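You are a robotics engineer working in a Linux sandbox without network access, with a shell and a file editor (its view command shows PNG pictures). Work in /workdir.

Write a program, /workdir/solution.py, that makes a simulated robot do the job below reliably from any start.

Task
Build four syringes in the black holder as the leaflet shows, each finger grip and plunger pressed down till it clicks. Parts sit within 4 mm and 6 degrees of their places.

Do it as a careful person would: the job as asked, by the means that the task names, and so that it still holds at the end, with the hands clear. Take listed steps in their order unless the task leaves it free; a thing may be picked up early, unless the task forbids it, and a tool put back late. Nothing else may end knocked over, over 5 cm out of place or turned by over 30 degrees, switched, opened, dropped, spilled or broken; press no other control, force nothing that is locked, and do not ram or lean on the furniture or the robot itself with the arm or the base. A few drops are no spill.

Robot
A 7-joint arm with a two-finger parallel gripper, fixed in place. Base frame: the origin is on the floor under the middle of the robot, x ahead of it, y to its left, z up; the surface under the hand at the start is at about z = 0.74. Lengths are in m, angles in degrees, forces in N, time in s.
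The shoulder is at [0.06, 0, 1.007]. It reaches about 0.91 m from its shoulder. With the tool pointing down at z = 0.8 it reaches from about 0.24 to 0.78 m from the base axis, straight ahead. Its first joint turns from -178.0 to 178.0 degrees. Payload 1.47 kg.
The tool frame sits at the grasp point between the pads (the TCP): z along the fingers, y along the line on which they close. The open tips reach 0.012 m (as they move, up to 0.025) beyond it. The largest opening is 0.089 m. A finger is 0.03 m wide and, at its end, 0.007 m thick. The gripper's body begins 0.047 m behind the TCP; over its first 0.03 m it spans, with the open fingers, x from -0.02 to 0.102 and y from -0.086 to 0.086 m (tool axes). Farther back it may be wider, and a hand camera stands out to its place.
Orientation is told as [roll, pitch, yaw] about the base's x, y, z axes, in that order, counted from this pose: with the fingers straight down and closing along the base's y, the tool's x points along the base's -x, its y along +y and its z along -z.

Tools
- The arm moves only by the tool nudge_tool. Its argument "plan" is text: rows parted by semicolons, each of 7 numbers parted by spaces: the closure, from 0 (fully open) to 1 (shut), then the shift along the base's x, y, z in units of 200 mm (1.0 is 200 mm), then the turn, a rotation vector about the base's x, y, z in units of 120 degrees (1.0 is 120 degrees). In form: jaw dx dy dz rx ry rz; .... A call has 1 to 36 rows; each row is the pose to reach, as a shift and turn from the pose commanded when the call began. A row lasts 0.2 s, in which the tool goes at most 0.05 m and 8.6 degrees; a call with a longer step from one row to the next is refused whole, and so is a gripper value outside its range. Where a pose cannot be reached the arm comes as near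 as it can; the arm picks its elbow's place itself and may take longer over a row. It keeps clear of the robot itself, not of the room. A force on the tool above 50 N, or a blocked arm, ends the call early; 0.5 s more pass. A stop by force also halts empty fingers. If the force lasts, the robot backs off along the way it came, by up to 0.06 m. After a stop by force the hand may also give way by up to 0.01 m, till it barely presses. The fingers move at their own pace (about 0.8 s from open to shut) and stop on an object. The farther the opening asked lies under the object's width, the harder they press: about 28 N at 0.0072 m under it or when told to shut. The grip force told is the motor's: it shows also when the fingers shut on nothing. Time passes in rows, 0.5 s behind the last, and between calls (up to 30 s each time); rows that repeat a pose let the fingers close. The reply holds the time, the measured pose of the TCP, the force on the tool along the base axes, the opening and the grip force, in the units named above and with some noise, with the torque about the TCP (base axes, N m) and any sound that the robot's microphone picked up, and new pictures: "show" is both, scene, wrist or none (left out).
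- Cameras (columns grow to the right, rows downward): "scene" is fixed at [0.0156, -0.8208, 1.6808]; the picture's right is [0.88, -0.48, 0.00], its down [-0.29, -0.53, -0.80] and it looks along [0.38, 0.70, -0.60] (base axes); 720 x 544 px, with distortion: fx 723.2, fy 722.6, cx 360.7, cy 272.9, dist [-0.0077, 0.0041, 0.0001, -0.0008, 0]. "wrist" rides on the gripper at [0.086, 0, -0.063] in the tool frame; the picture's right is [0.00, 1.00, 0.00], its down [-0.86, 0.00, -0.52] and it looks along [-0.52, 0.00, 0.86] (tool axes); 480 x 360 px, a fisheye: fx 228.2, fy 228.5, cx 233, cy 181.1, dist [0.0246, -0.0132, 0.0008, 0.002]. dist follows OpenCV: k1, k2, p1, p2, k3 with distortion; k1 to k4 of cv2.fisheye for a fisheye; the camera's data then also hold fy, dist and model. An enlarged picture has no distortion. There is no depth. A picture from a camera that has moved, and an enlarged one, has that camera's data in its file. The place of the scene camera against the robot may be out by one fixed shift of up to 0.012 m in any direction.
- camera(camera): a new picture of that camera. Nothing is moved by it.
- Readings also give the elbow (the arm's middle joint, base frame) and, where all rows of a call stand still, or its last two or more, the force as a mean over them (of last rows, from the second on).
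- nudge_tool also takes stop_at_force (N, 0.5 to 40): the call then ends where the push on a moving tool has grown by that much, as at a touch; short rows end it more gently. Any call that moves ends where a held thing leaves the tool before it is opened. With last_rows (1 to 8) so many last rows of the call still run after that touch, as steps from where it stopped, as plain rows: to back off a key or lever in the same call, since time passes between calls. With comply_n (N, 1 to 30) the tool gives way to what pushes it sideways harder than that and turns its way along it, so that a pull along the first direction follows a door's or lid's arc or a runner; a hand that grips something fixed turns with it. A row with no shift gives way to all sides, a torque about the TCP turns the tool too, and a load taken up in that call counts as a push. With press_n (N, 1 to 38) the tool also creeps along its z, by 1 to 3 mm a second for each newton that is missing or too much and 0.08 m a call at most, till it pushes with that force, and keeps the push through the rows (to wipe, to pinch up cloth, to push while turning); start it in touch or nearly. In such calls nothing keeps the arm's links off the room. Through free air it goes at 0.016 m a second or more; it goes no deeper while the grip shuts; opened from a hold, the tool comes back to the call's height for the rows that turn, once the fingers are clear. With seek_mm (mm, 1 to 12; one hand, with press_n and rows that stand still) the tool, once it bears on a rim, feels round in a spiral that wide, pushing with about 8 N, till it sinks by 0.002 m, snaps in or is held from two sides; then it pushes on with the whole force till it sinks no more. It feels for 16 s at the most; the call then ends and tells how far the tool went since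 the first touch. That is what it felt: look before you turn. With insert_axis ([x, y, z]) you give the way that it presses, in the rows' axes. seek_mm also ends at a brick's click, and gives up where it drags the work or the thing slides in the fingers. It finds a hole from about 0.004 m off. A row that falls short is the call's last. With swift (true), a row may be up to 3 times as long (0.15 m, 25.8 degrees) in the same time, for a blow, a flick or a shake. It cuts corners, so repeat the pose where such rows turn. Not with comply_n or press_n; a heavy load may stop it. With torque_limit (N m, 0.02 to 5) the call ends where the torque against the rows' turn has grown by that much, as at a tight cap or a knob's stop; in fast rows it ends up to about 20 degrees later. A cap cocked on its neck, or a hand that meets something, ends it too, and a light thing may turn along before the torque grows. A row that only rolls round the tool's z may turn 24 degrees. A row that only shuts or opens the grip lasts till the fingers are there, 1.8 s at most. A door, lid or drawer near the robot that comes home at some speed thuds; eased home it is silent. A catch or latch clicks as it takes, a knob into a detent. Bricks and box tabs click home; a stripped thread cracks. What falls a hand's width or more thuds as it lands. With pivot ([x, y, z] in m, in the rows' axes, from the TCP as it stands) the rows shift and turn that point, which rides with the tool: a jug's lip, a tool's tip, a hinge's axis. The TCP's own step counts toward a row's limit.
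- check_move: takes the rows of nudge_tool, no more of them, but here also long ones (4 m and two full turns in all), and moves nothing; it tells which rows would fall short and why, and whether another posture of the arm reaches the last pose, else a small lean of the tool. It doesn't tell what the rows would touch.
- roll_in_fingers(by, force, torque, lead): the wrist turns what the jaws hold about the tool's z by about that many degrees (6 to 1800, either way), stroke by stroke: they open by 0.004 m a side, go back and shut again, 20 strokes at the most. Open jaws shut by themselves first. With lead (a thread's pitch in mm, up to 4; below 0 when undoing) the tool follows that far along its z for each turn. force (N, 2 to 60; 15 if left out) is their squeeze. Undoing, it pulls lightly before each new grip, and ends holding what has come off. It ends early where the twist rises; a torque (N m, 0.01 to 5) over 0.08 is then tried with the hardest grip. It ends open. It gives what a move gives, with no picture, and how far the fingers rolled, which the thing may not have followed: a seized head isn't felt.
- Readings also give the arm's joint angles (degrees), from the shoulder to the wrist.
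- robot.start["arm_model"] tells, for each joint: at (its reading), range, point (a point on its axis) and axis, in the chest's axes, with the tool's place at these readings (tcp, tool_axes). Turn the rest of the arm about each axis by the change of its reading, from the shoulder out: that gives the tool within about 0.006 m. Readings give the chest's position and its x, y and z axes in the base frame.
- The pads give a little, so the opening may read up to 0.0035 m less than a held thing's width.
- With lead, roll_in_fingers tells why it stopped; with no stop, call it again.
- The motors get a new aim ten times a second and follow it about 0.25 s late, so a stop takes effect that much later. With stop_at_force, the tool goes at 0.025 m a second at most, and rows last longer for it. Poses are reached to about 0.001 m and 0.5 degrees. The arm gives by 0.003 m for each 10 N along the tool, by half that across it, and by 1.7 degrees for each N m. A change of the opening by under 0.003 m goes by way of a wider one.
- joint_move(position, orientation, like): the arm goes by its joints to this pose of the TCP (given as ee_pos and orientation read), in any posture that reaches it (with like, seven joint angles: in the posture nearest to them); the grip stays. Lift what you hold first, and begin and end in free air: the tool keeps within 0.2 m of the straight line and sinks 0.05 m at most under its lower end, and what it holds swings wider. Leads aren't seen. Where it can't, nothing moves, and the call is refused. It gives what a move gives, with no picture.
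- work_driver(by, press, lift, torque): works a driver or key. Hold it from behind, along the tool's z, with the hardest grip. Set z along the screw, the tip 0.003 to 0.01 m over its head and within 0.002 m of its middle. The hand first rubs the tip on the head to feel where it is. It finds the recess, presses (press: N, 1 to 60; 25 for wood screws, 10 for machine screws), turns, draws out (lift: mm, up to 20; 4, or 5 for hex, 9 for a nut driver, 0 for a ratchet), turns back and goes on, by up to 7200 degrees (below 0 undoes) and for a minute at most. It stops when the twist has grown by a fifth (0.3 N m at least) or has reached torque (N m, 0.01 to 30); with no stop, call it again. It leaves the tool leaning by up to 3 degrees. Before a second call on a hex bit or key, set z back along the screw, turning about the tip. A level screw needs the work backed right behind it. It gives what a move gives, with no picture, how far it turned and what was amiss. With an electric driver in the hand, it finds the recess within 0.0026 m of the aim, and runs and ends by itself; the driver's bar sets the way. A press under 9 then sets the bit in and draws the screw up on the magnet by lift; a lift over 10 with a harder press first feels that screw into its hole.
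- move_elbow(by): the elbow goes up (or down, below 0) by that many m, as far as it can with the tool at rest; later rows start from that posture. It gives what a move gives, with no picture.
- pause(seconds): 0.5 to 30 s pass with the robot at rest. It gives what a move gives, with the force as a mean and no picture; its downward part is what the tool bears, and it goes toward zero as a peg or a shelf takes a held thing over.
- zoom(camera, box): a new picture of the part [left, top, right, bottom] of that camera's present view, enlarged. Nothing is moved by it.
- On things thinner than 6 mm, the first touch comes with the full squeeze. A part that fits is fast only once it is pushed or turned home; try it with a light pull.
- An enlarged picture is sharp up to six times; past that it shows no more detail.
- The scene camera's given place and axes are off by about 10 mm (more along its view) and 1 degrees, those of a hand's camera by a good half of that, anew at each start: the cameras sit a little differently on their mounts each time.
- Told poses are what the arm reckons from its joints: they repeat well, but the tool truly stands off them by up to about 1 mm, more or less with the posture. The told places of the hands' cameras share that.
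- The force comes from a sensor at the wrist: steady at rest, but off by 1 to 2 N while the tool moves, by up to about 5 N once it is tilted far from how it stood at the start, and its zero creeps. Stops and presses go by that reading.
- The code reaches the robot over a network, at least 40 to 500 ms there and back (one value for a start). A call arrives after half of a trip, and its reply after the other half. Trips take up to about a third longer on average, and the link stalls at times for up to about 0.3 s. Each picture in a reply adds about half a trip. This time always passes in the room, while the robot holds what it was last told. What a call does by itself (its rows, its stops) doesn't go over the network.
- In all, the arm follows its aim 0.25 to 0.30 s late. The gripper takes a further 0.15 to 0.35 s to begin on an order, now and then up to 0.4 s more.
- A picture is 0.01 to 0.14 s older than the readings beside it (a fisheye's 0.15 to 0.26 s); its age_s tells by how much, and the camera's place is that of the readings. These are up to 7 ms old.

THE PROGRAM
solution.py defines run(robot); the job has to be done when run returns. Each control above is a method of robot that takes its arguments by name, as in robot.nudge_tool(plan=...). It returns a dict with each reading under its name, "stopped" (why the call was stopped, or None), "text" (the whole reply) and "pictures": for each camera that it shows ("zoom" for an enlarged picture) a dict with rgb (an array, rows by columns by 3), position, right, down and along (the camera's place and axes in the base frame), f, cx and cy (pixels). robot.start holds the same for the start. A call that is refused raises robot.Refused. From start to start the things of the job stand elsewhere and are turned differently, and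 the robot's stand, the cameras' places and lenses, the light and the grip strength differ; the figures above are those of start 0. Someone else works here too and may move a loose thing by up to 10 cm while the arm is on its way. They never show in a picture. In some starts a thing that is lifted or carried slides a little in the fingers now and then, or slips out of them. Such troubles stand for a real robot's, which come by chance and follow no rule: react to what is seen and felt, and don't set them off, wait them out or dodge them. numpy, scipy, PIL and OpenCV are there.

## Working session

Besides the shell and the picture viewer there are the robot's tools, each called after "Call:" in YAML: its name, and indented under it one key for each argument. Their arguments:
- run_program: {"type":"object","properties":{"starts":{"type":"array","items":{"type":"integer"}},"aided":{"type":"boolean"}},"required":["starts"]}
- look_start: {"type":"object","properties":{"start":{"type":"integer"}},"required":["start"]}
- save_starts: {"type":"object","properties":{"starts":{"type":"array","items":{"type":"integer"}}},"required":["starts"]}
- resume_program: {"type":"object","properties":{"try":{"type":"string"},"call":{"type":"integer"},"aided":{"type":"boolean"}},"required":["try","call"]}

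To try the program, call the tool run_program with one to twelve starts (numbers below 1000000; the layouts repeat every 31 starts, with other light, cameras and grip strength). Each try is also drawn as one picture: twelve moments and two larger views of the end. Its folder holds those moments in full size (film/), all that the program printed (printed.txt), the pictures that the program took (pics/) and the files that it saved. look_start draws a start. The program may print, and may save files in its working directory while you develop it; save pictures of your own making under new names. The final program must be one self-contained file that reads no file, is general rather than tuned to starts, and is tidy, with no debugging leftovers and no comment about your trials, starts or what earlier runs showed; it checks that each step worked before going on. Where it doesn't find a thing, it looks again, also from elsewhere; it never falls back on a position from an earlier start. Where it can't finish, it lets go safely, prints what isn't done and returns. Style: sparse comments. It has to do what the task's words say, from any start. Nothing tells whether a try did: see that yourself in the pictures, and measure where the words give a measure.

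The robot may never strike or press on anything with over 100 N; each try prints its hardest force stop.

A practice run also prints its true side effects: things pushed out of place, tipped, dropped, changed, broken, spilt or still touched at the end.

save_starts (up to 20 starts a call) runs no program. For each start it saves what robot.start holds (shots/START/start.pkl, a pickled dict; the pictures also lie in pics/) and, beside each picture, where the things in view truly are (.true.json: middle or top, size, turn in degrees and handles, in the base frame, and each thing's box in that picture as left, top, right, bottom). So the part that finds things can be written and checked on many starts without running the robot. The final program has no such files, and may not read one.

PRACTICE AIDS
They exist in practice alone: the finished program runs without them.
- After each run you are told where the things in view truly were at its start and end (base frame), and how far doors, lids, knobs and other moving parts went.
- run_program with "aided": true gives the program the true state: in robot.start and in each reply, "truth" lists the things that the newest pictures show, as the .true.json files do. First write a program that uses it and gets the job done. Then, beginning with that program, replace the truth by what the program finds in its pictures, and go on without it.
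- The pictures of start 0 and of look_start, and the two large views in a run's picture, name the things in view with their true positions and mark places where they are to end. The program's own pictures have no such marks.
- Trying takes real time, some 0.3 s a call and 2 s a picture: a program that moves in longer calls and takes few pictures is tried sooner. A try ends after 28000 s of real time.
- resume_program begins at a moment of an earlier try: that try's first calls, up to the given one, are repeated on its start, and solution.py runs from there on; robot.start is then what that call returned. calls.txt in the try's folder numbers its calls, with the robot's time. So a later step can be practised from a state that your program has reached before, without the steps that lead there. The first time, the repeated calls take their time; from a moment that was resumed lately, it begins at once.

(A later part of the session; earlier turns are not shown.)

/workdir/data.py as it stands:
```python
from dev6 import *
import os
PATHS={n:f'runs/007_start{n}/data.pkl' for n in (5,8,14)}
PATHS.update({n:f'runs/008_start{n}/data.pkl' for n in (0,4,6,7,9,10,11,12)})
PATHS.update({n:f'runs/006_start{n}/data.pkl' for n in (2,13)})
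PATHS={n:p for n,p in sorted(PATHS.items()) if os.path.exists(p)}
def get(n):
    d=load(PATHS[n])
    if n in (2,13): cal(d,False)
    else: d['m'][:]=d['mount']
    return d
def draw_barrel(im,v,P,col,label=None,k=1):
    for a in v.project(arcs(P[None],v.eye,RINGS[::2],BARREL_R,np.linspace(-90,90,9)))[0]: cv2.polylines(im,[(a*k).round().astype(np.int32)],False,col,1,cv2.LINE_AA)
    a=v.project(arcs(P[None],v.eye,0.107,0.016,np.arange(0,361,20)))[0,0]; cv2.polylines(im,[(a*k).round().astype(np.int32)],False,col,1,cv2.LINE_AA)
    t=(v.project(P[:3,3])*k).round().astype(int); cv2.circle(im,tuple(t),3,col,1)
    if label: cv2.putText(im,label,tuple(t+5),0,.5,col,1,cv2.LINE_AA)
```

```bash
cd /workdir && cat src/g_bench.py src/i_job.py devtail.py
```

```text
# ---------------------------------------------------------------- knowing the bench

# The last joint's angle, the pair of sockets, the slant, height and tilt of each look at the holder.
HOLDER_LOOKS = [(-135, 1, 35, 0.22, 0), (-90, 1, 45, 0.2, -20), (-45, 1, 10, 0.22, 15), (0, 1, 15, 0.22, 0),
                (45, -1, 25, 0.3, 0), (90, -1, 5, 0.24, 25), (135, -1, 35, 0.22, 0)]
# The camera's place and direction in the holder's frame, and whether a sharp picture is taken there.
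STATIONS = [(-0.15, -0.02, -70, False), (-0.1, 0.42, -50, True), (-0.05, -0.1, 72, True),
            (-0.15, 0.16, 65, False), (-0.12, -0.36, 35, False)]


class Bench:
    """Finds the holder, the parts and what stands in the way."""

    def __init__(self, robot):
        self.arm = Mover(robot)
        self.holder = None
        self.fixtures = {}
        self.loose = []
        self.built = {y: [] for y in SOCKETS}
        self.surveys = 0

    def mind(self, but=(), more=()):
        """Has the arm keep clear of everything but the given parts, and of some more solids."""
        parts = self.loose + [part for stack in self.built.values() for part in stack]
        self.arm.solids = [solid for solids in (*self.fixtures.values(), more) for solid in solids]
        self.arm.solids += [solid for part in parts if part not in but for solid in part.solids()]

    def loose_of(self, kind):
        return [part for part in self.loose if isinstance(part, kind)]

    def missing(self, kind):
        return sum(len(stack) <= KINDS.index(kind) for stack in self.built.values())

    def spot_holder(self):
        arm, view = self.arm, self.arm.view(self.arm.lens)
        for bearing, yaw in ((0.6, -1.0), (-0.5, 1.0), (0, 1.3), (1.2, -0.3), (-1.1, 0.4), (0, -1.3)):
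            holder = find_holder([view], arm.table)
            if holder is not None:
                holder, share = fit_outline([view], HOLDER_SHAPE, holder, np.array([0.02, 0.02, 1e-4, 1e-4, 1e-4, 0.1]),
                                            (0.02, 0.004, 0.004, 0.003))
                if share > 0.15:
                    return holder
            arm.travel(frame(arm.kinematics.shoulder + turn(bearing * Z) @ (0.33, 0, 0.08), upright(yaw)))
            view = arm.picture()
        raise Trouble("the holder is not in sight")

    def calibrate(self):
        """Measures the holder and, by it, how the camera sits on the hand."""
        arm, holder, views = self.arm, self.spot_holder(), []
        walls = [Solid(holder, (0.57, 0, 0.5), (0.1, 1, 0.5), 0.01), Solid(holder, (0, 0.78, 0.5), (1, 0.1, 0.5), 0.01)]
        self.fixtures = dict(walls=walls, leaflet=[Solid(holder, (0.34, 0, 0.14), (0.17, 0.32, 0.14), 0)])
        self.mind()
        if abs(arm.joints[2]) > 0.4:
            arm.unwind()
        sign = 1 if arm.joints[6] < 0 else -1
        for roll, side, slant, height, tilt in HOLDER_LOOKS:
            pair = HOLDER_SHAPE[2:] if sign * side > 0 else HOLDER_SHAPE[:2]
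            points = apply(holder, np.vstack([points for points, _ in pair]))
            azimuth = heading(points.mean(0) - arm.kinematics.shoulder) - sign * np.radians(roll) - np.pi
            pose = arm.raised(viewpoint(points.mean(0), azimuth, np.radians(slant), height, np.radians(tilt)), arm.body())
            if arm.possible(pose, arm.body()):
                arm.travel(pose)
                views.append(arm.close_up(points, 0.02))
        if len(views) < 3:
            raise Trouble("the holder is out of reach")
        holder, share = fit_outline(views, HOLDER_SHAPE, holder, np.array([0.03, 0.03, 0.002, 0.002, 0.002, 0.1]),
                                    (0.03, 0.012, 0.003, 0.003, 0.0015, 0.001, 0.001), [0.006] * 3 + [0.01] * 4)
        if share < 0.6:
            arm.mount[:] = 0
            raise Trouble("the holder does not look as it should")
        self.holder, arm.table = frame(holder[:3, 3], turn(heading(holder[:3, 0]) * Z)), holder[2, 3]
        self.fixtures["holder"] = [Solid(self.holder, PLATE / 2 * Z, (0.036, 0.187, PLATE / 2), 0.001)] + [
            Solid(self.holder, (0, y, SOCKET_TOP / 2), (SOCKET_R, SOCKET_TOP / 2), 0.002) for y in SOCKETS]

    def note_furniture(self, views):
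        for pose, _ in find_leaflet(views, self.holder):
            board = pose @ frame(axes=axes_along(LEAFLET_LEAN))
            self.fixtures["leaflet"] = [Solid(board, (0.1, 0, 0.15), (0.1, 0.21, 0.15), 0.006)]
        for pose, _ in find_stand(views, self.holder):
            self.fixtures["stand"] = [Solid(pose, 0.004 * Z, (0.034, 0.106, 0.004), 0.003),
                                      Solid(pose, 0.0275 * Z, (0.022, 0.099, 0.0275), 0.003)]
        self.fixtures["cases"] = [Solid(pose, 0.043 * Z, (0.07, 0.125, 0.043), 0.015)
                                  for pose, _ in find_cases(views, self.holder)]

    def note_parts(self, kind, views, sharp, wanted):
        """Adds what looks like parts of a kind; they are checked from close by before use."""
        self.loose = [part for part in self.loose if part.sure or not isinstance(part, kind)]
        finds = [kind(pose) for pose, _ in kind.find(views, sharp, self.arm.table, wanted)]
        self.loose += [part for part in finds if not self.known(part)][:self.missing(kind) + 4]
        if kind is Plunger and "rack" not in self.fixtures:
            self.fixtures["rack"] = [Solid(shifted(part.pose, -RACK_FLOOR * Z), 0.0155 * Z, (0.043, 0.0155), 0.002)
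                                     for part in self.loose_of(kind)[:4] if part.pose[2, 2] > 0.98]

    def known(self, part):
        others = [other for other in self.loose if other.sure] + [other for stack in self.built.values() for other in stack]
        return any(type(other) is type(part) and other is not part and part.gap(other) < 0.018 for other in others)

    def on_table(self, places):
        x, y, _ = apply(np.linalg.inv(self.holder), places).T
        in_front = self.fixtures["leaflet"][0].room(places) > -0.03
        return (x > -0.38) & (x < 0.42) & (y > -0.55) & (y < 0.66) & in_front

    def survey(self, kinds):
        """Looks over the whole table, from other places each time."""
        arm, views, sharp = self.arm, [], []
        wide = min(self.surveys, 1)
        region = apply(self.holder, list(itertools.product(np.arange(-0.2 - 0.15 * wide, 0.26 + 0.1 * wide, 0.03),
                                                           np.arange(-0.2 - 0.3 * wide, 0.54 + 0.1 * wide, 0.03), (0, 0.1))))
        self.mind()
        for x, y, azimuth, enlarged in STATIONS[::1 if arm.joints[6] < 0 else -1]:
            x, y, azimuth = (x, y, azimuth) + wide * RNG.uniform(-1, 1, 3) * (0.08, 0.1, 25)
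            pose = viewpoint(apply(self.holder, (x, y, 0)), heading(self.holder[:3, 0]) + np.radians(azimuth), 0, 0.38)
            poses = [arm.drawn_in(pose, pull) for pull in np.arange(0, 0.21, 0.04)]
            pose = next((pose for pose in poses if arm.possible(pose, arm.body())), None)
            if pose is None:
                continue
            arm.travel(pose)
            if Barrel in kinds and (enlarged or wide):
                whole, fine = arm.panorama(region)
                sharp.append(fine)
            else:
                whole = arm.picture()
            views.append(whole)
        if not views:
            raise Trouble("the table cannot be looked over")
        self.surveys += 1
        self.note_furniture(views)
        for kind in kinds:
            self.note_parts(kind, views, sharp, self.on_table)

    def go_and_see(self, part, before=(), height=0.2):
        """Takes the camera to where it has a free view of a part, unlike the views before."""
        arm, body, target = self.arm, self.arm.body(), part.middle
        self.mind([part])
        tools = np.array([arm.raised(viewpoint(target, azimuth, slant, height), body)
                          for azimuth in np.radians(np.arange(0, 360, 24) + RNG.uniform(0, 24))
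                          for slant in np.radians((32, 42, 54))])
        eyes = apply(tools, LENS)
        sights = part.points[::8, None] + np.linspace(0.15, 0.7, 8)[:, None] * (eyes[:, None, None] - part.points[::8, None])
        costs = 3 * (room(arm.solids, sights).min(2) < -0.002).mean(1) + 3 * np.linalg.norm(eyes - target, axis=1)
        costs += 0.1 * np.abs(arm.kinematics.roll(tools) - arm.joints[6])
        if isinstance(part, Rod):
            costs += 10 * np.maximum(np.abs(unit(eyes - target) @ part.pose[:3, 2]) - 0.78, 0)
        for view in before:
            costs += 3 * np.maximum(0.8 - angle_between(eyes - target, view.eye - target), 0)
        best = next(arm.options(tools, costs, body), None)
        if best is None:
            raise Trouble(f"a {part.name} cannot be seen from close by")
        self.mind()
        arm.travel(tools[best])

    def inspect(self, part):
        """Makes sure of a part, or forgets it."""
        views = []
        while len(views) <= part.looks:
            self.go_and_see(part, views)
            views.append(self.arm.close_up(part.points, 0.02))
            if len(views) >= part.looks and part.fit(views, self.arm.table):
                part.sure = not self.known(part)
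                break
        if not part.sure:
            self.loose.remove(part)

    def look_around(self, lost):
        """Searches near the place where a part was last."""
        def near(places):
            return self.on_table(places) & (np.linalg.norm((places - lost.middle)[:, :2], axis=1) < 0.2)
        spot = Grip(frame((*lost.middle[:2], self.arm.table)))
        region = spot.middle + np.array(list(itertools.product(*[np.linspace(-0.13, 0.13, 9)] * 2, (0, 0.1))))
        views, sharp = [], []
        while len(views) < 2:
            self.go_and_see(spot, views, 0.3)
            whole, fine = self.arm.panorama(region, 100)
            views.append(whole)
            sharp.append(fine)
        self.note_parts(type(lost), sharp, sharp, near)


# ---------------------------------------------------------------- building

class Builder(Planner):
    def __init__(self, robot):
        super().__init__(robot)
        self.held, self.hold, self.lost = None, None, []

    def gather(self, kind):
        """Makes sure of as many loose parts of a kind as are still needed."""
        for surveys in range(3):
            while True:
                parts = self.loose_of(kind)
                if sum(part.sure for part in parts) >= self.missing(kind):
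                    self.loose, self.lost = [part for part in self.loose if part.sure or part not in parts], []
                    return
                doubtful = [part for part in parts if not part.sure]
                if doubtful:
                    self.inspect(doubtful[0])
                elif self.lost:
                    self.look_around(self.lost.pop())
                else:
                    break
            if parts and surveys:
                return
            self.survey([kind])
        raise Trouble(f"no {kind.name} is to be found")

    def carry(self, part, hold):
        self.held, self.hold = part, hold
        self.arm.load = np.zeros((0, 3)) if part is None else apply(hold.pose, part.hull)

    def holding(self):
        return self.held is not None and self.arm.width > 0.5 * self.hold.width

    def lose(self, part):
        self.loose = [other for other in self.loose if other is not part]
        self.lost.append(part)
        self.carry(None, None)

    def look_again(self, part):
        before = part.points
        if not part.fit([self.arm.close_up(before, 0.012)], self.arm.table):
            self.lose(part)
            raise Trouble(f"the {part.name} is not where it was")
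        if np.abs(part.points - before).max() > 0.006:
            part.sure = False
            raise Trouble(f"the {part.name} has moved")

    def pick(self, part, hold):
        arm, grasp = self.arm, np.linalg.inv(hold.pose)
        part.failed.append(part.pose @ grasp)
        self.mind()
        arm.set_opening(hold.gape)
        arm.travel(backed(part.pose @ grasp, HOVER))
        self.look_again(part)
        self.mind([part])
        try:
            arm.go([backed(part.pose @ grasp, HOVER - 0.01), part.pose @ grasp], step=0.005, stop_at_force=4)
            arm.rest()
            self.look_again(part)
            arm.go([part.pose @ grasp], step=0.002, stop_at_force=4)
            arm.set_opening(0)
            if not hold.width - 0.005 < arm.width < hold.width + 0.003:
                part.sure = False
                raise Trouble(f"the fingers missed the {part.name}")
        except Trouble:
            self.let_go(hold.gape)
            raise
        self.loose.remove(part)
        self.carry(part, hold)
        part.failed.clear()
        arm.go([shifted(arm.aim, 0.005 * Z)], step=0.003, stop_at_force=8)

    def let_go(self, gape):
        self.arm.set_opening(gape)
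        self.carry(None, None)
        self.arm.follow([backed(self.arm.aim, HOVER)], step=0.012)
        self.arm.rest()

    def tool_for(self, pose, shift):
        return shifted(pose, shift) @ np.linalg.inv(self.hold.pose)

    def measure(self, also=()):
        """Measures how the part sits in the fingers; gives the picture."""
        arm, part = self.arm, self.held
        part.pose = arm.pose @ self.hold.pose
        view = arm.close_up(np.vstack([part.points, *also]), 0.01)
        if not part.fit([view]):
            raise Trouble(f"the {part.name} is hard to make out in the fingers")
        self.carry(part, self.hold._replace(pose=np.linalg.inv(arm.pose) @ part.pose))
        return view

    def mouth(self, socket, view):
        """How far the opening that takes the next part lies off its socket's axis."""
        stack = self.built[socket]
        if not stack:
            return 0 * Z
        if len(stack) == 1:
            stack[0].move_to(seated_barrel([view], self.holder @ frame((0, socket, PLATE)))[0])
            top = apply(stack[0].pose, BARREL_LEN * Z)
        else:
            stack[1].fit([view])
            top = stack[1].middle
        off = (top - apply(self.holder, socket * Y)) * (1, 1, 0)
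        return off if np.linalg.norm(off) < 0.006 else 0 * Z

    def press_to(self, tool, force):
        """Goes slowly to a pose or a touch; tells whether it touched."""
        stopped = self.arm.follow([tool], step=0.0015, stop_at_force=force)
        if stopped and "force" not in stopped:
            raise Trouble(stopped)
        return bool(stopped)

    def push_home(self, goal, off):
        arm, part = self.arm, self.held
        arm.sounds.clear()
        if isinstance(part, Rod):
            arm.go([self.tool_for(goal, off + (part.entry - 0.012) * Z), self.tool_for(goal, 0.004 * Z)],
                   step=0.004, stop_at_force=5)
            off = 0 * Z
        for force in (4, 7, 11):
            touched = self.press_to(self.tool_for(goal, off - 0.007 * Z), force)
            if isinstance(part, Barrel):
                if touched and (arm.pose @ self.hold.pose - goal)[2, 3] < 0.003:
                    return
            elif any("snap" in sound for sound in arm.sounds):
                return
        raise Trouble(f"the {part.name} did not go home")

    def seat(self, socket, goal):
        arm, part = self.arm, self.held
        part.failed.append(goal)
        self.mind()
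        arm.travel(self.tool_for(goal, (part.entry + part.rise) * Z))
        off = self.mouth(socket, self.measure([apply(goal, circle(0.02, part.entry + z, 8)) for z in (0, -0.03)]))
        arm.go([self.tool_for(goal, off + (part.entry + z) * Z) for z in (0.012, 0.004)], step=0.012)
        try:
            self.push_home(goal, off)
        except Trouble:
            if self.holding():
                rise = (self.tool_for(goal, (part.entry + 0.01) * Z) - arm.aim)[2, 3]
                arm.follow([shifted(arm.aim, rise * Z)], step=0.005, stop_at_force=10)
            raise
        part.pose = arm.pose @ self.hold.pose
        self.built[socket].append(part)
        self.let_go(self.hold.width + 0.01)

    def set_aside(self):
        """Puts the held part down on a clear stretch of the table, if it can, where it is easy to take."""
        arm, part, places = self.arm, self.held, []
        for pose in itertools.islice(self.free_places(part, self.hold), 25):
            places.append(pose)
            if not self.seats(type(part)) or self.handy(type(part)(pose)):
                places = [pose]
                break
        if not places:
            raise Trouble(f"there is no room to put the {part.name} down")
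        self.mind()
        arm.travel(self.tool_for(places[0], 0.03 * Z))
        self.measure()
        arm.go([self.tool_for(places[0], 0.006 * Z)], step=0.005, stop_at_force=4)
        self.press_to(self.tool_for(places[0], -0.002 * Z), 3)
        self.loose.append(type(part)(arm.pose @ self.hold.pose))
        self.let_go(self.hold.width + 0.02)

    def clear_holder(self):
        """Moves away a grip that barrels in the holder would hem in; tells whether it did."""
        for grip in self.loose_of(Grip):
            if len(grip.failed) < 2 and self.cramped(grip) and next(self.picks(grip), None):
                if grip.sure:
                    self.pick(grip, next(self.picks(grip)))
                else:
                    self.inspect(grip)
                return True
        return False

    def take(self, kind):
        self.gather(kind)
        if kind is Barrel and self.clear_holder():
            return
        parts = sorted(self.loose_of(kind), key=lambda part: (len(part.failed), -round(part.pose[2, 2])))
        for plan in (self.plan_pick, lambda part: next(self.picks(part), None)):
            for part in parts:
                hold = plan(part)
                if hold is not None:
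                    return self.pick(part, hold)
        raise Trouble(f"no {kind.name} can be reached")

    def step(self, kind):
        if self.held is None:
            return self.take(kind)
        plan = isinstance(self.held, kind) and self.plan_seat(self.held, self.hold)
        return self.seat(*plan) if plan else self.set_aside()

    def build(self):
        self.calibrate()
        self.survey(KINDS)
        for kind in KINDS:
            for _ in range(18):
                if not self.missing(kind):
                    break
                try:
                    self.step(kind)
                except Trouble as trouble:
                    print(f"{kind.name}: {trouble}")
                    self.arm.rest()
                    if self.held is not None and not self.holding():
                        self.held.pose = self.arm.pose @ self.hold.pose
                        self.lose(self.held)
            else:
                raise Trouble("too many")
        self.mind()
        self.arm.unwind()


def run(robot):
    Builder(robot).build()


# ---- dev logging
import pickle as _pickle, time as _time, resource as _resource, traceback as _tb
_S = dict(n=0, v=0, truth=[], clock=0)
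_calls = open('calls.log', 'w', buffering=1); _views = open('views.pkl', 'wb')
def _say(*a): print('[%d t=%.0f]' % (_S['n'], _S['clock']), *a); print('##', *a, file=_calls)
class _Rec:
    def __init__(s, robot): s._r = robot; s.start = robot.start; s.Refused = robot.Refused
    def __getattr__(s, name):
        def call(**kw):
            _S['n'] += 1
            try: r = getattr(s._r, name)(**kw)
            except s.Refused as e:
                _say('REFUSED', name, e); raise
            if 'truth' in r: _S['truth'] = r['truth']
            _S['clock'] = r.get('clock', _S['clock'])
            print(_S['n'], name, kw['plan'].count(';') + 1 if 'plan' in kw else '', {k: v for k, v in kw.items() if k != 'plan'},
                  *[r.get(k) for k in ('clock', 'ee_pos', 'orientation', 'wrist_force', 'width', 'joint angles', 'heard', 'stopped')], file=_calls)
            st = r.get('stopped') or ''
            if (st and 'as much as was asked' not in st) or r.get('heard') not in (None, 'snap'): _say(name, st[:200], '| heard', r.get('heard'))
            return r
        return call
_view = Arm.view
def _v(self, picture):
    view = _view(self, picture); view.index = -1
    if picture.get('rgb') is not self.lens['rgb'] or picture is self.lens:
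        view.index = _S['v']; _S['v'] += 1
        _pickle.dump(dict(call=_S['n'], picture=picture, tool=view.tool, width=view.width, mount=self.mount.copy(), truth=_S['truth']), _views); _views.flush()
    return view
Arm.view = _v
_NAMES = {'barrel': 'glass barrel', 'finger grip': 'finger grip', 'plunger': 'plunger'}
def _err(name, pose):
    mid = apply(pose, {'barrel': 0.0535, 'finger grip': 0.005, 'plunger': 0.055}[name] * Z)
    out = '%s tilt %.1f' % (mid.round(4), np.degrees(angle_between(pose[:3, 2], Z)))
    T = [t for t in _S['truth'] if t['name'] == _NAMES[name]]
    if T:
        t = min(T, key=lambda t: np.linalg.norm(t['centre'] - mid)); out += ' err %s ttilt %s' % (((mid - t['centre']) * 1000).round(), t['tilt'])
    return out
def _wrap(owner, name, text):
    f = owner[name] if isinstance(owner, dict) else getattr(owner, name)
    def g(*a, **k):
        r = f(*a, **k); t = text(r, *a, **k)
        if t: _say(t)
        return r
    if isinstance(owner, dict): owner[name] = g
    else: setattr(owner, name, g)
_wrap(globals(), 'settle_barrel', lambda r, *a, **k: _S.update(q=r[1]))
_wrap(globals(), 'fit_outline', lambda r, *a, **k: _S.update(q=max(r[1], _S.get('q', 0))))
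def _fit(r, self, views, table=None):
    _pickle.dump(dict(fit=self.name, views=[getattr(v, 'index', -1) for v in views], pose=self.pose, ok=r, table=table), _views)
    return '  fit %s v%s %s q=%.2f %s' % (self.name, [getattr(v, 'index', -1) for v in views], 'ok' if r else 'NO', _S.pop('q', 0), _err(self.name, self.pose))
for _k in KINDS: _wrap(_k, 'fit', _fit)
_wrap(globals(), 'seated_barrel', lambda r, views, p: '  seated v%s q=%.2f %s' % ([v.index for v in views], r[1], _err('barrel', r[0])))
def _hold(h): return 'swing %.1f roll %.1f at %s w %.0f/%.0f' % (np.degrees(np.arctan2(-h.pose[0, 2], -h.pose[2, 2])), np.degrees(h.pose[1, 2]), (h.pose[:3, 3] * 1000).round(1), h.width * 1000, h.gape * 1000)
_wrap(Builder, 'calibrate', lambda r, s: (_S.pop('q', 0), _pickle.dump(dict(holder=s.holder, mount=s.arm.mount.copy()), _views), 'holder %s %.1f mount %s' % (s.holder[:3, 3].round(4), np.degrees(heading(s.holder[:3, 0])), (s.arm.mount * 1000).round(1)))[2])
_wrap(Builder, 'note_parts', lambda r, s, kind, *a: 'noted %s: %s' % (kind.name, ' '.join(str(p.middle.round(3)) + '*' * p.sure for p in s.loose_of(kind))))
_wrap(Builder, 'pick', lambda r, s, p, h: 'PICKED %s %s width %.4f q %s' % (p.name, _hold(h), s.arm.width, np.degrees(s.arm.joints).round()))
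_wrap(Builder, 'measure', lambda r, s, *a: '  in hand %s' % _hold(s.hold))
_wrap(Builder, 'mouth', lambda r, s, *a: '  mouth %s' % (r * 1000).round(1))
_wrap(Builder, 'seat', lambda r, s, y, g: 'SEATED %s %.3f off %s q %s' % (s.built[y][-1].name, y, ((s.built[y][-1].pose - g)[:3, 3] * 1000).round(1), np.degrees(s.arm.joints).round()))
_wrap(Builder, 'set_aside', lambda r, s: 'ASIDE')
_wrap(Mover, 'unwind', lambda r, s: 'unwound %s' % np.degrees(s.joints).round())
_run = run
def run(robot):
    rec = _Rec(robot); t = _time.time()
    try: _run(rec)
    except Exception: _say('CRASH', _tb.format_exc()[-1500:])
    print('real', round(_time.time() - t), 'cpu', round(_time.process_time()), 'calls', _S['n'], 'pics', _S['v'], 'MB', _resource.getrusage(0).ru_maxrss // 1000)
```

```bash
cd /workdir && ls runs | tail -15; cat rv.py; cut -c1-220 runs/010_start2/printed.txt | head -150
```

```text
008_start6
008_start7
008_start9
009_start0
009_start8
010_start0
010_start10
010_start13
010_start14
010_start2
010_start4
010_start5
010_start6
010_start7
010_start9
from data import *
for f in sorted(glob.glob('/workdir/src/[f-i]_*.py')): exec(compile(open(f).read(), f, 'exec'))
def rv(run):
    V=[];F=[];info={}
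    with open(f'/workdir/runs/{run}/views.pkl','rb') as f:
        while True:
            try: d=pickle.load(f)
            except Exception: break
            if 'picture' in d:
                v=View(d['picture'],d['mount'],d['tool'],d['width']); v.truth=d['truth']; v.call=d['call']; V.append(v)
            elif 'fit' in d: F.append(d)
            else: info.update(d)
    return V,F,info
KIND={k.name:k for k in KINDS}
def overlay(v,name,P):
    im=np.ascontiguousarray(v.rgb.copy())
    if name=='barrel': draw_barrel(im,v,P,(255,0,0)); return im
    return draw(v,GRIP_SHAPE if name=='finger grip' else PLUNGER_SHAPE,P,img=im)
if __name__=='__main__':
    V,F,info=rv(sys.argv[1]); ims=[]; idx=[int(a) for a in sys.argv[2:]]
    for i in idx:
        fs=[f for f in F if i in f['views']]; im=overlay(V[i],fs[0]['fit'],fs[0]['pose']) if fs else V[i].rgb
        ims.append(cv2.resize(im,None,fx=400/max(im.shape),fy=400/max(im.shape),interpolation=cv2.INTER_AREA))
    sheet(ims,min(4,len(ims)),'v/a.png',idx)
[21 t=34] holder [0.6388 0.0578 0.74  ] 0.0 mount [-2.7  2.5  5.4 -4.2 -1.7 -6.9  0.6]
[54 t=69] noted barrel: [0.496 0.183 0.794] [0.476 0.265 0.795] [0.553 0.356 0.794] [0.793 0.343 0.773] [0.777 0.176 0.787] [ 1.016 -0.133  0.794] [0.741 0.278 0.779] [0.949 0.587 0.763]
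[54 t=69] noted finger grip: [0.748 0.156 0.744] [0.735 0.013 0.744] [ 0.469 -0.084  0.742] [0.479 0.128 0.744]
[54 t=69] noted plunger: [ 0.625 -0.34   0.806] [ 0.582 -0.203  0.806] [ 0.611 -0.295  0.806] [ 0.595 -0.246  0.806] [ 0.614 -0.295  0.751] [ 0.65  -0.399  0.75 ] [ 0.594 -0.239  0.75 ] [ 0.673 -0.378  0.752]
[60 t=90]   fit barrel v[31, 32] ok q=0.79 [0.4959 0.1841 0.7938] tilt 0.1 err [1. 0. 1.] ttilt 0
[66 t=99]   fit barrel v[33, 34] ok q=0.81 [0.4758 0.2636 0.7937] tilt 0.1 err [ 1. -0.  1.] ttilt 0
[72 t=109]   fit barrel v[35, 36] ok q=0.80 [0.5538 0.3557 0.7936] tilt 0.1 err [ 1. -0.  1.] ttilt 0
[79 t=128]   fit barrel v[37, 38] ok q=0.44 [0.7928 0.3426 0.7738] tilt 52.4 err [ 2.  3. -1.] ttilt 52
[84 t=138]   fit barrel v[39] ok q=0.70 [0.4965 0.1843 0.7944] tilt 0.2 err [2. 0. 1.] ttilt 0
[87 t=143]   fit barrel v[40] ok q=0.79 [0.497  0.1839 0.795 ] tilt 0.2 err [ 2. -0.  2.] ttilt 0
[90 t=147] PICKED barrel swing -0.0 roll 0.0 at [  0.    0.  117.1] w 32/52 width 0.0316 q [-17.  12.  41. 124. -10.  47.  47.]
[94 t=153]   fit barrel v[41] ok q=0.71 [0.6387 0.1526 0.8974] tilt 0.3 err [ 2. -0.  1.] ttilt 0
[94 t=153]   in hand swing 0.1 roll 0.0 at [3.000e-01 1.000e-01 1.169e+02] w 32/52
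[94 t=153]   mouth [0. 0. 0.]
[100 t=165] SEATED barrel 0.095 off [1.  0.9 1.2] q [-16.  33.  40.  88. -22.  67.  14.]
[105 t=173]   fit barrel v[42] ok q=0.73 [0.4763 0.2641 0.7944] tilt 0.2 err [1. 0. 1.] ttilt 0
[108 t=177]   fit barrel v[43] ok q=0.79 [0.4763 0.2639 0.7942] tilt 0.1 err [ 1. -0.  1.] ttilt 0
[111 t=182] PICKED barrel swing -0.0 roll 0.0 at [  0.    0.  117.1] w 32/52 width 0.0312 q [-14.  18.  49. 120. -17.  49.  26.]
[115 t=190]   fit barrel v[44] ok q=0.70 [ 0.6393 -0.1027  0.8984] tilt 0.3 err [ 1. -1.  1.] ttilt 0
[115 t=190]   in hand swing -0.2 roll 0.1 at [ 6.000e-01 -1.000e-01  1.163e+02] w 32/52
[115 t=190]   mouth [0. 0. 0.]
[121 t=201] SEATED barrel -0.160 off [ 0.7 -0.4  1.3] q [-35.  28.  31.  92. -16.  64.  10.]
[126 t=210]   fit barrel v[45] ok q=0.71 [0.5541 0.3557 0.7942] tilt 0.1 err [ 1. -0.  1.] ttilt 0
[129 t=215]   fit barrel v[46] ok q=0.79 [0.5547 0.356  0.7948] tilt 0.1 err [ 2. -0.  2.] ttilt 0
[132 t=219] PICKED barrel swing -0.0 roll 0.0 at [  0.    0.  117.1] w 32/52 width 0.0316 q [  6.  39.  39.  88. -26.  62.  45.]
[136 t=228]   fit barrel v[47] ok q=0.65 [ 0.6378 -0.0382  0.8974] tilt 1.0 err [1. 1. 0.] ttilt 1
[136 t=228]   in hand swing 0.1 roll 0.9 at [ -1.   -1.2 116.9] w 32/52
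[136 t=228]   mouth [0. 0. 0.]
[142 t=240] SEATED barrel -0.095 off [0.3 0.7 0.8] q [-40.  30.  45.  95. -24.  64. -55.]
[147 t=251]   fit barrel v[48] ok q=0.77 [0.7919 0.3404 0.7733] tilt 53.3 err [ 1.  0. -2.] ttilt 52
[150 t=255]   fit barrel v[49] ok q=0.79 [0.7917 0.3398 0.7764] tilt 52.0 err [ 1. -0.  1.] ttilt 52
[153 t=260] PICKED barrel swing 30.0 roll 0.0 at [ 43.7   0.  109.9] w 32/43 width 0.0312 q [  8.  56.  26.  68. -28.  37.  38.]
[157 t=270]   fit barrel v[50] ok q=0.71 [0.64   0.2162 0.8972] tilt 1.5 err [ 1. -1. -1.] ttilt 0
[157 t=270]   in hand swing 31.3 roll -0.0 at [ 43.5   0.4 111. ] w 32/43
[157 t=270]   mouth [0. 0. 0.]
[163 t=282] SEATED barrel 0.160 off [ 0.1  0.4 -0.9] q [  6.  32.  38.  93. -55.  70. -67.]
[166 t=286]   fit finger grip v[51] ok q=1.00 [0.7487 0.1569 0.7461] tilt 0.9 err [ 1. -0.  1.] ttilt 0
[169 t=290]   fit finger grip v[52] ok q=1.00 [0.7358 0.0133 0.7449] tilt 0.6 err [ 1. -1. -0.] ttilt 0
[172 t=295]   fit finger grip v[53] ok q=1.00 [ 0.4695 -0.0869  0.7448] tilt 0.7 err [ 0.  0. -0.] ttilt 0
[175 t=299]   fit finger grip v[54] ok q=1.00 [0.4799 0.1291 0.7454] tilt 0.2 err [1. 0. 0.] ttilt 0
[180 t=308]   fit finger grip v[55] ok q=1.00 [0.7489 0.1566 0.746 ] tilt 1.4 err [ 1. -0.  1.] ttilt 0
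[183 t=312]   fit finger grip v[56] ok q=0.93 [0.7488 0.1564 0.7457] tilt 1.0 err [ 1. -1.  1.] ttilt 0
[186 t=316] PICKED finger grip swing -0.0 roll 0.0 at [ 0.   0.  25.6] w 39/59 width 0.0376 q [ -1.  68.  31.  50. -29.  69. -51.]
[189 t=320]   fit finger grip v[57] ok q=0.96 [0.6394 0.1525 0.9292] tilt 0.5 err [ 0. -1.  0.] ttilt 1
[189 t=320]   in hand swing -0.4 roll -0.4 at [-0.3  0.7 26.4] w 39/59
[189 t=320]   seated v[57] q=0.20 [0.6383 0.1508 0.8021] tilt 2.4 err [ 0. -2.  1.] ttilt 0
[189 t=320]   mouth [-2.5 -2.8  0. ]
finger grip: the finger grip did not go home
[199 t=339]   fit finger grip v[58] ok q=0.99 [0.6396 0.1524 0.9311] tilt 5.2 err [ 1. -1.  0.] ttilt 5
[199 t=339]   in hand swing 4.8 roll 0.1 at [ 0.1 -0.7 25.8] w 39/59
[199 t=339]   seated v[58] q=0.22 [0.6401 0.1524 0.8018] tilt 1.2 err [ 2. -1.  1.] ttilt 0
[199 t=339]   mouth [ 0.7 -1.3  0. ]
[204 t=348] SEATED finger grip 0.095 off [ 0.4 -0.9  0.5] q [  3.  24.  11.  93.  -0.  61. 119.]
[209 t=357]   fit finger grip v[59] ok q=0.99 [0.736  0.0134 0.7459] tilt 1.1 err [ 1. -1.  1.] ttilt 0
[212 t=361]   fit finger grip v[60] ok q=0.98 [0.7357 0.0132 0.7457] tilt 1.0 err [ 1. -1.  1.] ttilt 0
[215 t=366] PICKED finger grip swing -0.0 roll 0.0 at [-8.   0.  27.6] w 39/59 width 0.0360 q [ -9.  56.  16.  66. -15.  59.  42.]
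[218 t=372]   fit finger grip v[61] ok q=0.98 [ 0.6389 -0.0382  0.9286] tilt 0.1 err [ 1. -0.  1.] ttilt 1
[218 t=372]   in hand swing 0.2 roll 0.1 at [-8.9  0.9 29.1] w 39/59
[218 t=372]   seated v[61] q=0.27 [ 0.6391 -0.0372  0.8016] tilt 0.3 err [ 1. -0. -0.] ttilt 0
[218 t=372]   mouth [0.  0.1 0. ]
[223 t=381] SEATED finger grip -0.095 off [-0.1  0.2  0.4] q [-34.  28.  38.  92. -18.  66. -59.]
[228 t=390]   fit finger grip v[62] ok q=0.99 [ 0.4703 -0.0871  0.7463] tilt 1.1 err [ 1. -0.  1.] ttilt 0
[231 t=394]   fit finger grip v[63] ok q=0.98 [ 0.4698 -0.0873  0.7458] tilt 1.1 err [ 1. -0.  1.] ttilt 0
[234 t=398] PICKED finger grip swing -0.0 roll 0.0 at [-8.   0.  27.6] w 39/59 width 0.0360 q [-40.  14.  26. 139. -11.  28.  38.]
[237 t=405]   fit finger grip v[64] ok q=0.95 [0.639  0.2171 0.9278] tilt 0.3 err [ 1. -1. -0.] ttilt 1
[237 t=405]   in hand swing -0.2 roll -0.3 at [-8.   1.  29.5] w 39/59
[237 t=405]   seated v[64] q=0.21 [0.6379 0.2152 0.801 ] tilt 2.2 err [-0. -3.  0.] ttilt 0
[237 t=405]   mouth [-2.8 -3.4  0. ]
finger grip: the finger grip did not go home
[247 t=423]   fit finger grip v[65] ok q=0.80 [ 0.6403 -0.1035  0.929 ] tilt 1.1 err [ 0. -1.  1.] ttilt 0
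[247 t=423]   in hand swing 0.5 roll 1.1 at [-7.5 -0.9 30.3] w 39/59
[247 t=423]   seated v[65] q=0.35 [ 0.6384 -0.1023  0.8001] tilt 1.1 err [ 0. -0. -1.] ttilt 0
[247 t=423]   mouth [ 0.6 -0.2  0. ]
[252 t=432] SEATED finger grip -0.160 off [ 0.7 -1.   0.8] q [-19.  25.  10.  89.  -4.  67. 104.]
[258 t=444]   fit finger grip v[66] ok q=1.00 [0.4798 0.1291 0.746 ] tilt 1.2 err [1. 0. 1.] ttilt 0
[261 t=448]   fit finger grip v[67] ok q=0.99 [0.4798 0.1289 0.746 ] tilt 1.0 err [ 1. -0.  1.] ttilt 0
[264 t=452] PICKED finger grip swing -0.0 roll 0.0 at [ 0.   0.  25.6] w 39/59 width 0.0388 q [-17.  17.  32. 136. -17.  30. -42.]
[265 t=456] nudge_tool stopped in row 13: the held thing left the tool; the commanded pose is now the measured one | heard thud
finger grip: stopped in row 13: the held thing left the tool; the commanded pose is now the measured one
[285 t=467] noted finger grip: [0.568 0.134 0.744] [0.551 0.167 0.745]
[288 t=472]   fit finger grip v[83] ok q=0.92 [0.5686 0.1305 0.7457] tilt 0.6 err [ 1. -1.  1.] ttilt 0
[294 t=486]   fit finger grip v[84] ok q=1.00 [0.5681 0.1306 0.7457] tilt 1.0 err [ 0. -0.  1.] ttilt 0
[297 t=490]   fit finger grip v[85] ok q=0.99 [0.5682 0.1306 0.7456] tilt 0.9 err [ 0. -0.  1.] ttilt 0
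[300 t=494] PICKED finger grip swing 14.0 roll 0.0 at [ 9.2  0.  27.4] w 39/50 width 0.0360 q [  -8.   26.   23.  123.  -40.   26. -116.]
[304 t=507]   fit finger grip v[86] ok q=0.96 [0.6393 0.2168 0.9291] tilt 0.2 err [ 0. -1.  1.] ttilt 1
[304 t=507]   in hand swing 13.9 roll 0.0 at [10.2 -0.8 28.9] w 39/50
[304 t=507]   seated v[86] q=0.27 [0.6391 0.2169 0.8015] tilt 0.3 err [ 1. -1.  0.] ttilt 0
[304 t=507]   mouth [ 0.5 -0.7  0. ]
[309 t=516] SEATED finger grip 0.160 off [ 0.7 -1.1  0.7] q [ 11.  23.   6.  97.  10.  52. 125.]
[312 t=522]   fit plunger v[87] ok q=0.94 [ 0.6264 -0.342   0.8067] tilt 0.3 err [ 1. -0. -0.] ttilt 0
[315 t=526]   fit plunger v[88] ok q=1.00 [ 0.5836 -0.1971  0.8065] tilt 1.1 err [ 2.  1. -0.] ttilt 0
[318 t=529]   fit plunger v[89] ok q=0.87 [ 0.6114 -0.2935  0.8069] tilt 0.2 err [ 1.  0. -0.] ttilt 0
[321 t=532]   fit plunger v[90] ok q=0.94 [ 0.5968 -0.2454  0.8069] tilt 0.3 err [ 1.  1. -0.] ttilt 0
[326 t=540]   fit plunger v[91] ok q=0.90 [ 0.6252 -0.3419  0.807 ] tilt 0.2 err [ 0.  0. -0.] ttilt 0
[329 t=544]   fit plunger v[92] ok q=0.85 [ 0.6256 -0.3418  0.8068] tilt 0.1 err [ 1.  0. -0.] ttilt 0
[332 t=548] PICKED plunger swing -0.0 roll 0.0 at [  0.    0.  120.4] w 25/45 width 0.0244 q [-29.  43.  -4.  70.   3.  67.  35.]
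[335 t=554]   fit plunger v[93] ok q=0.88 [ 0.6345 -0.0388  0.9499] tilt 3.7 err [-5. -1. -5.] ttilt 0
[335 t=554]   in hand swing 3.5 roll -0.7 at [ -1.    1.5 125.3] w 25/45
[335 t=554]   fit finger grip v[93] ok q=0.79 [ 0.638  -0.0375  0.8541] tilt 0.3 err [-0. -1. -1.] ttilt 1
[335 t=554]   mouth [-0.8 -0.3  0. ]
[341 t=568] SEATED plunger -0.095 off [-0.2  0.1 -5.1] q [-14.  28.  13.  83.  -6.  74.  -7.]
[346 t=576]   fit plunger v[94] ok q=0.91 [ 0.5818 -0.198   0.8066] tilt 0.1 err [-0.  0. -0.] ttilt 0
[349 t=580]   fit plunger v[95] ok q=0.74 [ 0.582  -0.197   0.8062] tilt 0.6 err [-0.  1. -1.] ttilt 0
[352 t=584] PICKED plunger swing -0.0 roll 0.0 at [  0.    0.  120.4] w 25/45 width 0.0248 q [-18.  22.  -3. 103.   2.  55.  49.]
[355 t=590]   fit plunger v[96] ok q=0.98 [ 0.6403 -0.1025  0.9561] tilt 1.1 err [ 0. -0.  0.] ttilt 1
[355 t=590]   in hand swing 1.0 roll -0.7 at [  2.6   1.2 119.5] w 25/45
[355 t=590]   fit finger grip v[96] ok q=0.81 [ 0.6386 -0.1027  0.8543] tilt 0.5 err [ 1.  0. -1.] ttilt 1
[355 t=590]   mouth [-0.2 -0.5  0. ]
[361 t=603] SEATED plunger -0.160 off [-0.  -0.1 -2.3] q [-18.  26.  10.  87.  -4.  69. -12.]
[366 t=611]   fit plunger v[97] ok q=0.90 [ 0.6106 -0.2939  0.8071] tilt 0.3 err [1. 0. 0.] ttilt 0
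[369 t=616]   fit plunger v[98] ok q=0.90 [ 0.6104 -0.2933  0.8068] tilt 0.5 err [ 0.  1. -0.] ttilt 0
[372 t=620] PICKED plunger swing -0.0 roll 0.0 at [  0.    0.  120.4] w 25/45 width 0.0248 q [-22.  35.  -8.  83.   5.  63.  43.]
[375 t=626]   fit plunger v[99] ok q=0.82 [0.6347 0.2156 0.9488] tilt 5.8 err [-5. -2. -7.] ttilt 1
[375 t=626]   in hand swing 5.6 roll 0.3 at [  0.4   0.5 126.7] w 25/45
[375 t=626]   fit finger grip v[99] ok q=0.79 [0.6384 0.2174 0.8547] tilt 0.7 err [ 0. -1. -0.] ttilt 1
[375 t=626]   mouth [-0.4 -0.4  0. ]
plunger: the plunger did not go home
[385 t=647]   fit plunger v[100] ok q=0.75 [0.6385 0.2188 0.9563] tilt 3.6 err [-6.  3. -6.] ttilt 6
[385 t=647]   in hand swing 1.9 roll -0.0 at [ -5.    0.3 126.1] w 25/45
[385 t=647]   fit finger grip v[100] NO q=0.16 [0.6384 0.2174 0.8547] tilt 0.7 err [ 0. 64. -0.] ttilt 0
[385 t=647]   mouth [-0.4 -0.4  0. ]
plunger: stopped in row 6: the force on the tool changed by as much as was asked; the commanded pose now lies on the row's line, as far along as the tool got
[392 t=658]   fit plunger v[101] ok q=0.81 [0.638  0.2178 0.955 ] tilt 2.3 err [-6. -2. -6.] ttilt 3
[392 t=658]   in hand swing 4.2 roll 0.4 at [-2.600e+00  1.000e-01  1.262e+02] w 25/45
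[392 t=658]   fit finger grip v[101] NO q=0.54 [0.6384 0.2174 0.8547] tilt 0.7 err [ 0. -1. -0.] ttilt 0
[392 t=658]   mouth [-0.4 -0.4  0. ]
plunger: stopped in row 22: the force on the tool changed by as much as was asked; the commanded pose now lies on the row's line, as far along as the tool got
[399 t=673]   fit plunger v[102] ok q=0.77 [0.6321 0.1618 0.9497] tilt 11.2 err [-14.  -5. -10.] ttilt 10
[399 t=673]   in hand swing 7.2 roll 10.2 at [ -3.9 -18.  130.7] w 25/45
[399 t=673]   fit finger grip v[102] ok q=0.70 [0.6388 0.1494 0.8561] tilt 1.8 err [1. 0. 1.] ttilt 3
[399 t=673]   mouth [ 0.  -3.3  0. ]
plunger: stopped in row 7: the force on the tool changed by as much as was asked; the commanded pose now lies on the row's line, as far along as the tool got
[406 t=686]   fit plunger v[103] ok q=0.73 [0.6344 0.217  0.9546] tilt 3.5 err [ 13. -15. -10.] ttilt 5
[406 t=686]   in hand swing 7.0 roll 13.5 at [ -1.8 -24.4 128.9] w 25/45
[406 t=686]   fit finger grip v[103] NO q=0.00 [0.6384 0.2174 0.8547] tilt 0.7 err [-3. 63. -0.] ttilt 3
[406 t=686]   mouth [-0.4 -0.4  0. ]
plunger: stopped in row 21: the force on the tool changed by as much as was asked; the commanded pose now lies on the row's line, as far along as the tool got
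[413 t=704]   fit plunger v[104] ok q=0.73 [0.638  0.2165 0.9539] tilt 1.0 err [-15. -15. -10.] ttilt 4
[413 t=704]   in hand swing 7.8 roll 14.1 at [ -1.9 -25.2 129.5] w 25/45
[413 t=704]   fit finger grip v[104] NO q=0.09 [0.6384 0.2174 0.8547] tilt 0.7 err [-3. 63. -0.] ttilt 3
[413 t=704]   mouth [-0.4 -0.4  0. ]
plunger: the plunger did not go home
[423 t=724]   fit plunger v[105] ok q=0.66 [0.6412 0.2199 0.9555] tilt 0.7 err [-14. -14. -10.] ttilt 5
[423 t=724]   in hand swing 8.2 roll 14.4 at [  1.4 -25.6 128.3] w 25/45
[423 t=724]   fit finger grip v[105] NO q=0.09 [0.6384 0.2174 0.8547] tilt 0.7 err [-3. 63. -0.] ttilt 3
[423 t=724]   mouth [-0.4 -0.4  0. ]
plunger: stopped in row 22: the force on the tool changed by as much as was asked; the commanded pose now lies on the row's line, as far along as the tool got
[430 t=741]   fit plunger v[106] ok q=0.78 [0.6369 0.2209 0.9585] tilt 3.7 err [  4. -15.  -6.] ttilt 3
[430 t=741]   in hand swing 4.7 roll 13.9 at [  0.8 -25.4 124.8] w 25/45
[430 t=741]   fit finger grip v[106] NO q=0.05 [0.6384 0.2174 0.8547] tilt 0.7 err [-3. 63. -0.] ttilt 3
```

```bash
cd /workdir && grep -n -E "^(37[2-9]|38[0-6]) " runs/010_start2/calls.log | cut -c1-330; python3 rv.py 010_start2 93 96 99 100 101 57 64 86
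```

```text
480:372 nudge_tool 3 {'stop_at_force': 8} 619.7 [0.6111, -0.2934, 0.8769] [0.4, -0.2, 105.8] [-0.5, 0.1, 0.1] 0.0248 [-22.3, 35.3, -7.7, 82.9, 4.9, 62.6, 43.3] None None
482:373 nudge_tool 22 {} 624.8 [0.6389, 0.218, 1.0208] [0.2, 0.2, -164.4] [0.4, 0.1, 0.3] 0.0248 [11.3, 30.6, 14.3, 67.3, -7.5, 82.7, 9.0] None None
483:374 pause  {'seconds': 0.5} 625.8 [0.639, 0.2178, 1.0208] [0.2, 0.2, -164.4] [0.0, -0.1, 0.0] 0.0248 [11.3, 30.6, 14.3, 67.4, -7.5, 82.7, 9.0] None None
484:375 zoom  {'camera': 'wrist', 'box': [148, 98, 331, 281]} None None None None None None None None
489:376 nudge_tool 5 {} 627.7 [0.6493, 0.2214, 0.9898] [0.1, -5.3, -164.4] [-0.5, -0.2, -0.1] 0.0248 [13.1, 40.4, 13.6, 55.6, -8.1, 90.0, 8.8] None None
490:377 nudge_tool 24 {'stop_at_force': 5} 633.0 [0.6495, 0.2212, 0.9051] [0.1, -5.3, -164.4] [-0.7, -0.1, 0.3] 0.0248 [10.2, 40.8, 16.1, 69.4, -10.2, 76.5, 10.3] None None
491:378 nudge_tool 9 {'stop_at_force': 4} 634.5 [0.6494, 0.2213, 0.9025] [0.2, -5.3, -164.4] [-1.1, -0.3, 0.4] 0.0248 [10.2, 40.8, 16.0, 69.9, -10.2, 76.0, 10.3] None stopped in row 4: the force on the tool changed by as much as was asked; the commanded pose now lies on the row's line, as far along as the tool got
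492:379 nudge_tool 7 {'stop_at_force': 7} 635.9 [0.6494, 0.2216, 0.9023] [0.3, -5.4, -164.4] [-0.9, -0.1, -0.1] 0.0248 [10.3, 40.9, 15.9, 69.6, -10.3, 76.2, 10.4] None stopped in row 4: the force on the tool changed by as much as was asked; the commanded pose now lies on the row's line, as far along as the tool got
493:380 nudge_tool 7 {'stop_at_force': 11} 637.7 [0.6492, 0.2216, 0.9012] [0.3, -5.7, -164.4] [-3.2, -0.5, 0.4] 0.0248 [10.5, 41.4, 15.9, 69.0, -10.3, 76.8, 10.3] None stopped in row 6: the force on the tool changed by as much as was asked; the commanded pose now lies on the row's line, as far along as the tool got
494:381 nudge_tool 20 {'stop_at_force': 10} 642.3 [0.6503, 0.2218, 0.996] [0.3, -5.6, -164.4] [-0.5, -0.3, -0.4] 0.0248 [12.6, 41.9, 15.6, 52.4, -9.8, 92.5, 9.3] None None
495:382 pause  {'seconds': 0.5} 643.3 [0.6503, 0.2217, 0.9961] [0.3, -5.6, -164.4] [-0.7, -0.2, -0.6] 0.0248 [12.6, 41.9, 15.6, 52.4, -9.8, 92.5, 9.3] None None
496:383 nudge_tool 12 {} 646.4 [0.6505, 0.2126, 1.0266] [0.2, -5.4, 150.4] [-0.4, 0.0, -0.2] 0.0248 [13.5, 39.1, 9.3, 51.6, -1.8, 93.3, 50.4] None None
497:384 pause  {'seconds': 0.5} 647.4 [0.6505, 0.2127, 1.0265] [0.2, -5.4, 150.4] [-0.5, -0.1, -0.2] 0.0244 [13.5, 39.1, 9.3, 51.6, -1.8, 93.3, 50.4] None None
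498:385 zoom  {'camera': 'wrist', 'box': [147, 92, 335, 280]} None None None None None None None None
503:386 nudge_tool 5 {} 649.2 [0.6465, 0.2127, 0.9899] [-0.1, -1.9, 150.5] [-0.2, 0.1, -0.4] 0.0244 [13.6, 32.8, 8.8, 68.2, -3.2, 80.5, 51.2] None None
```

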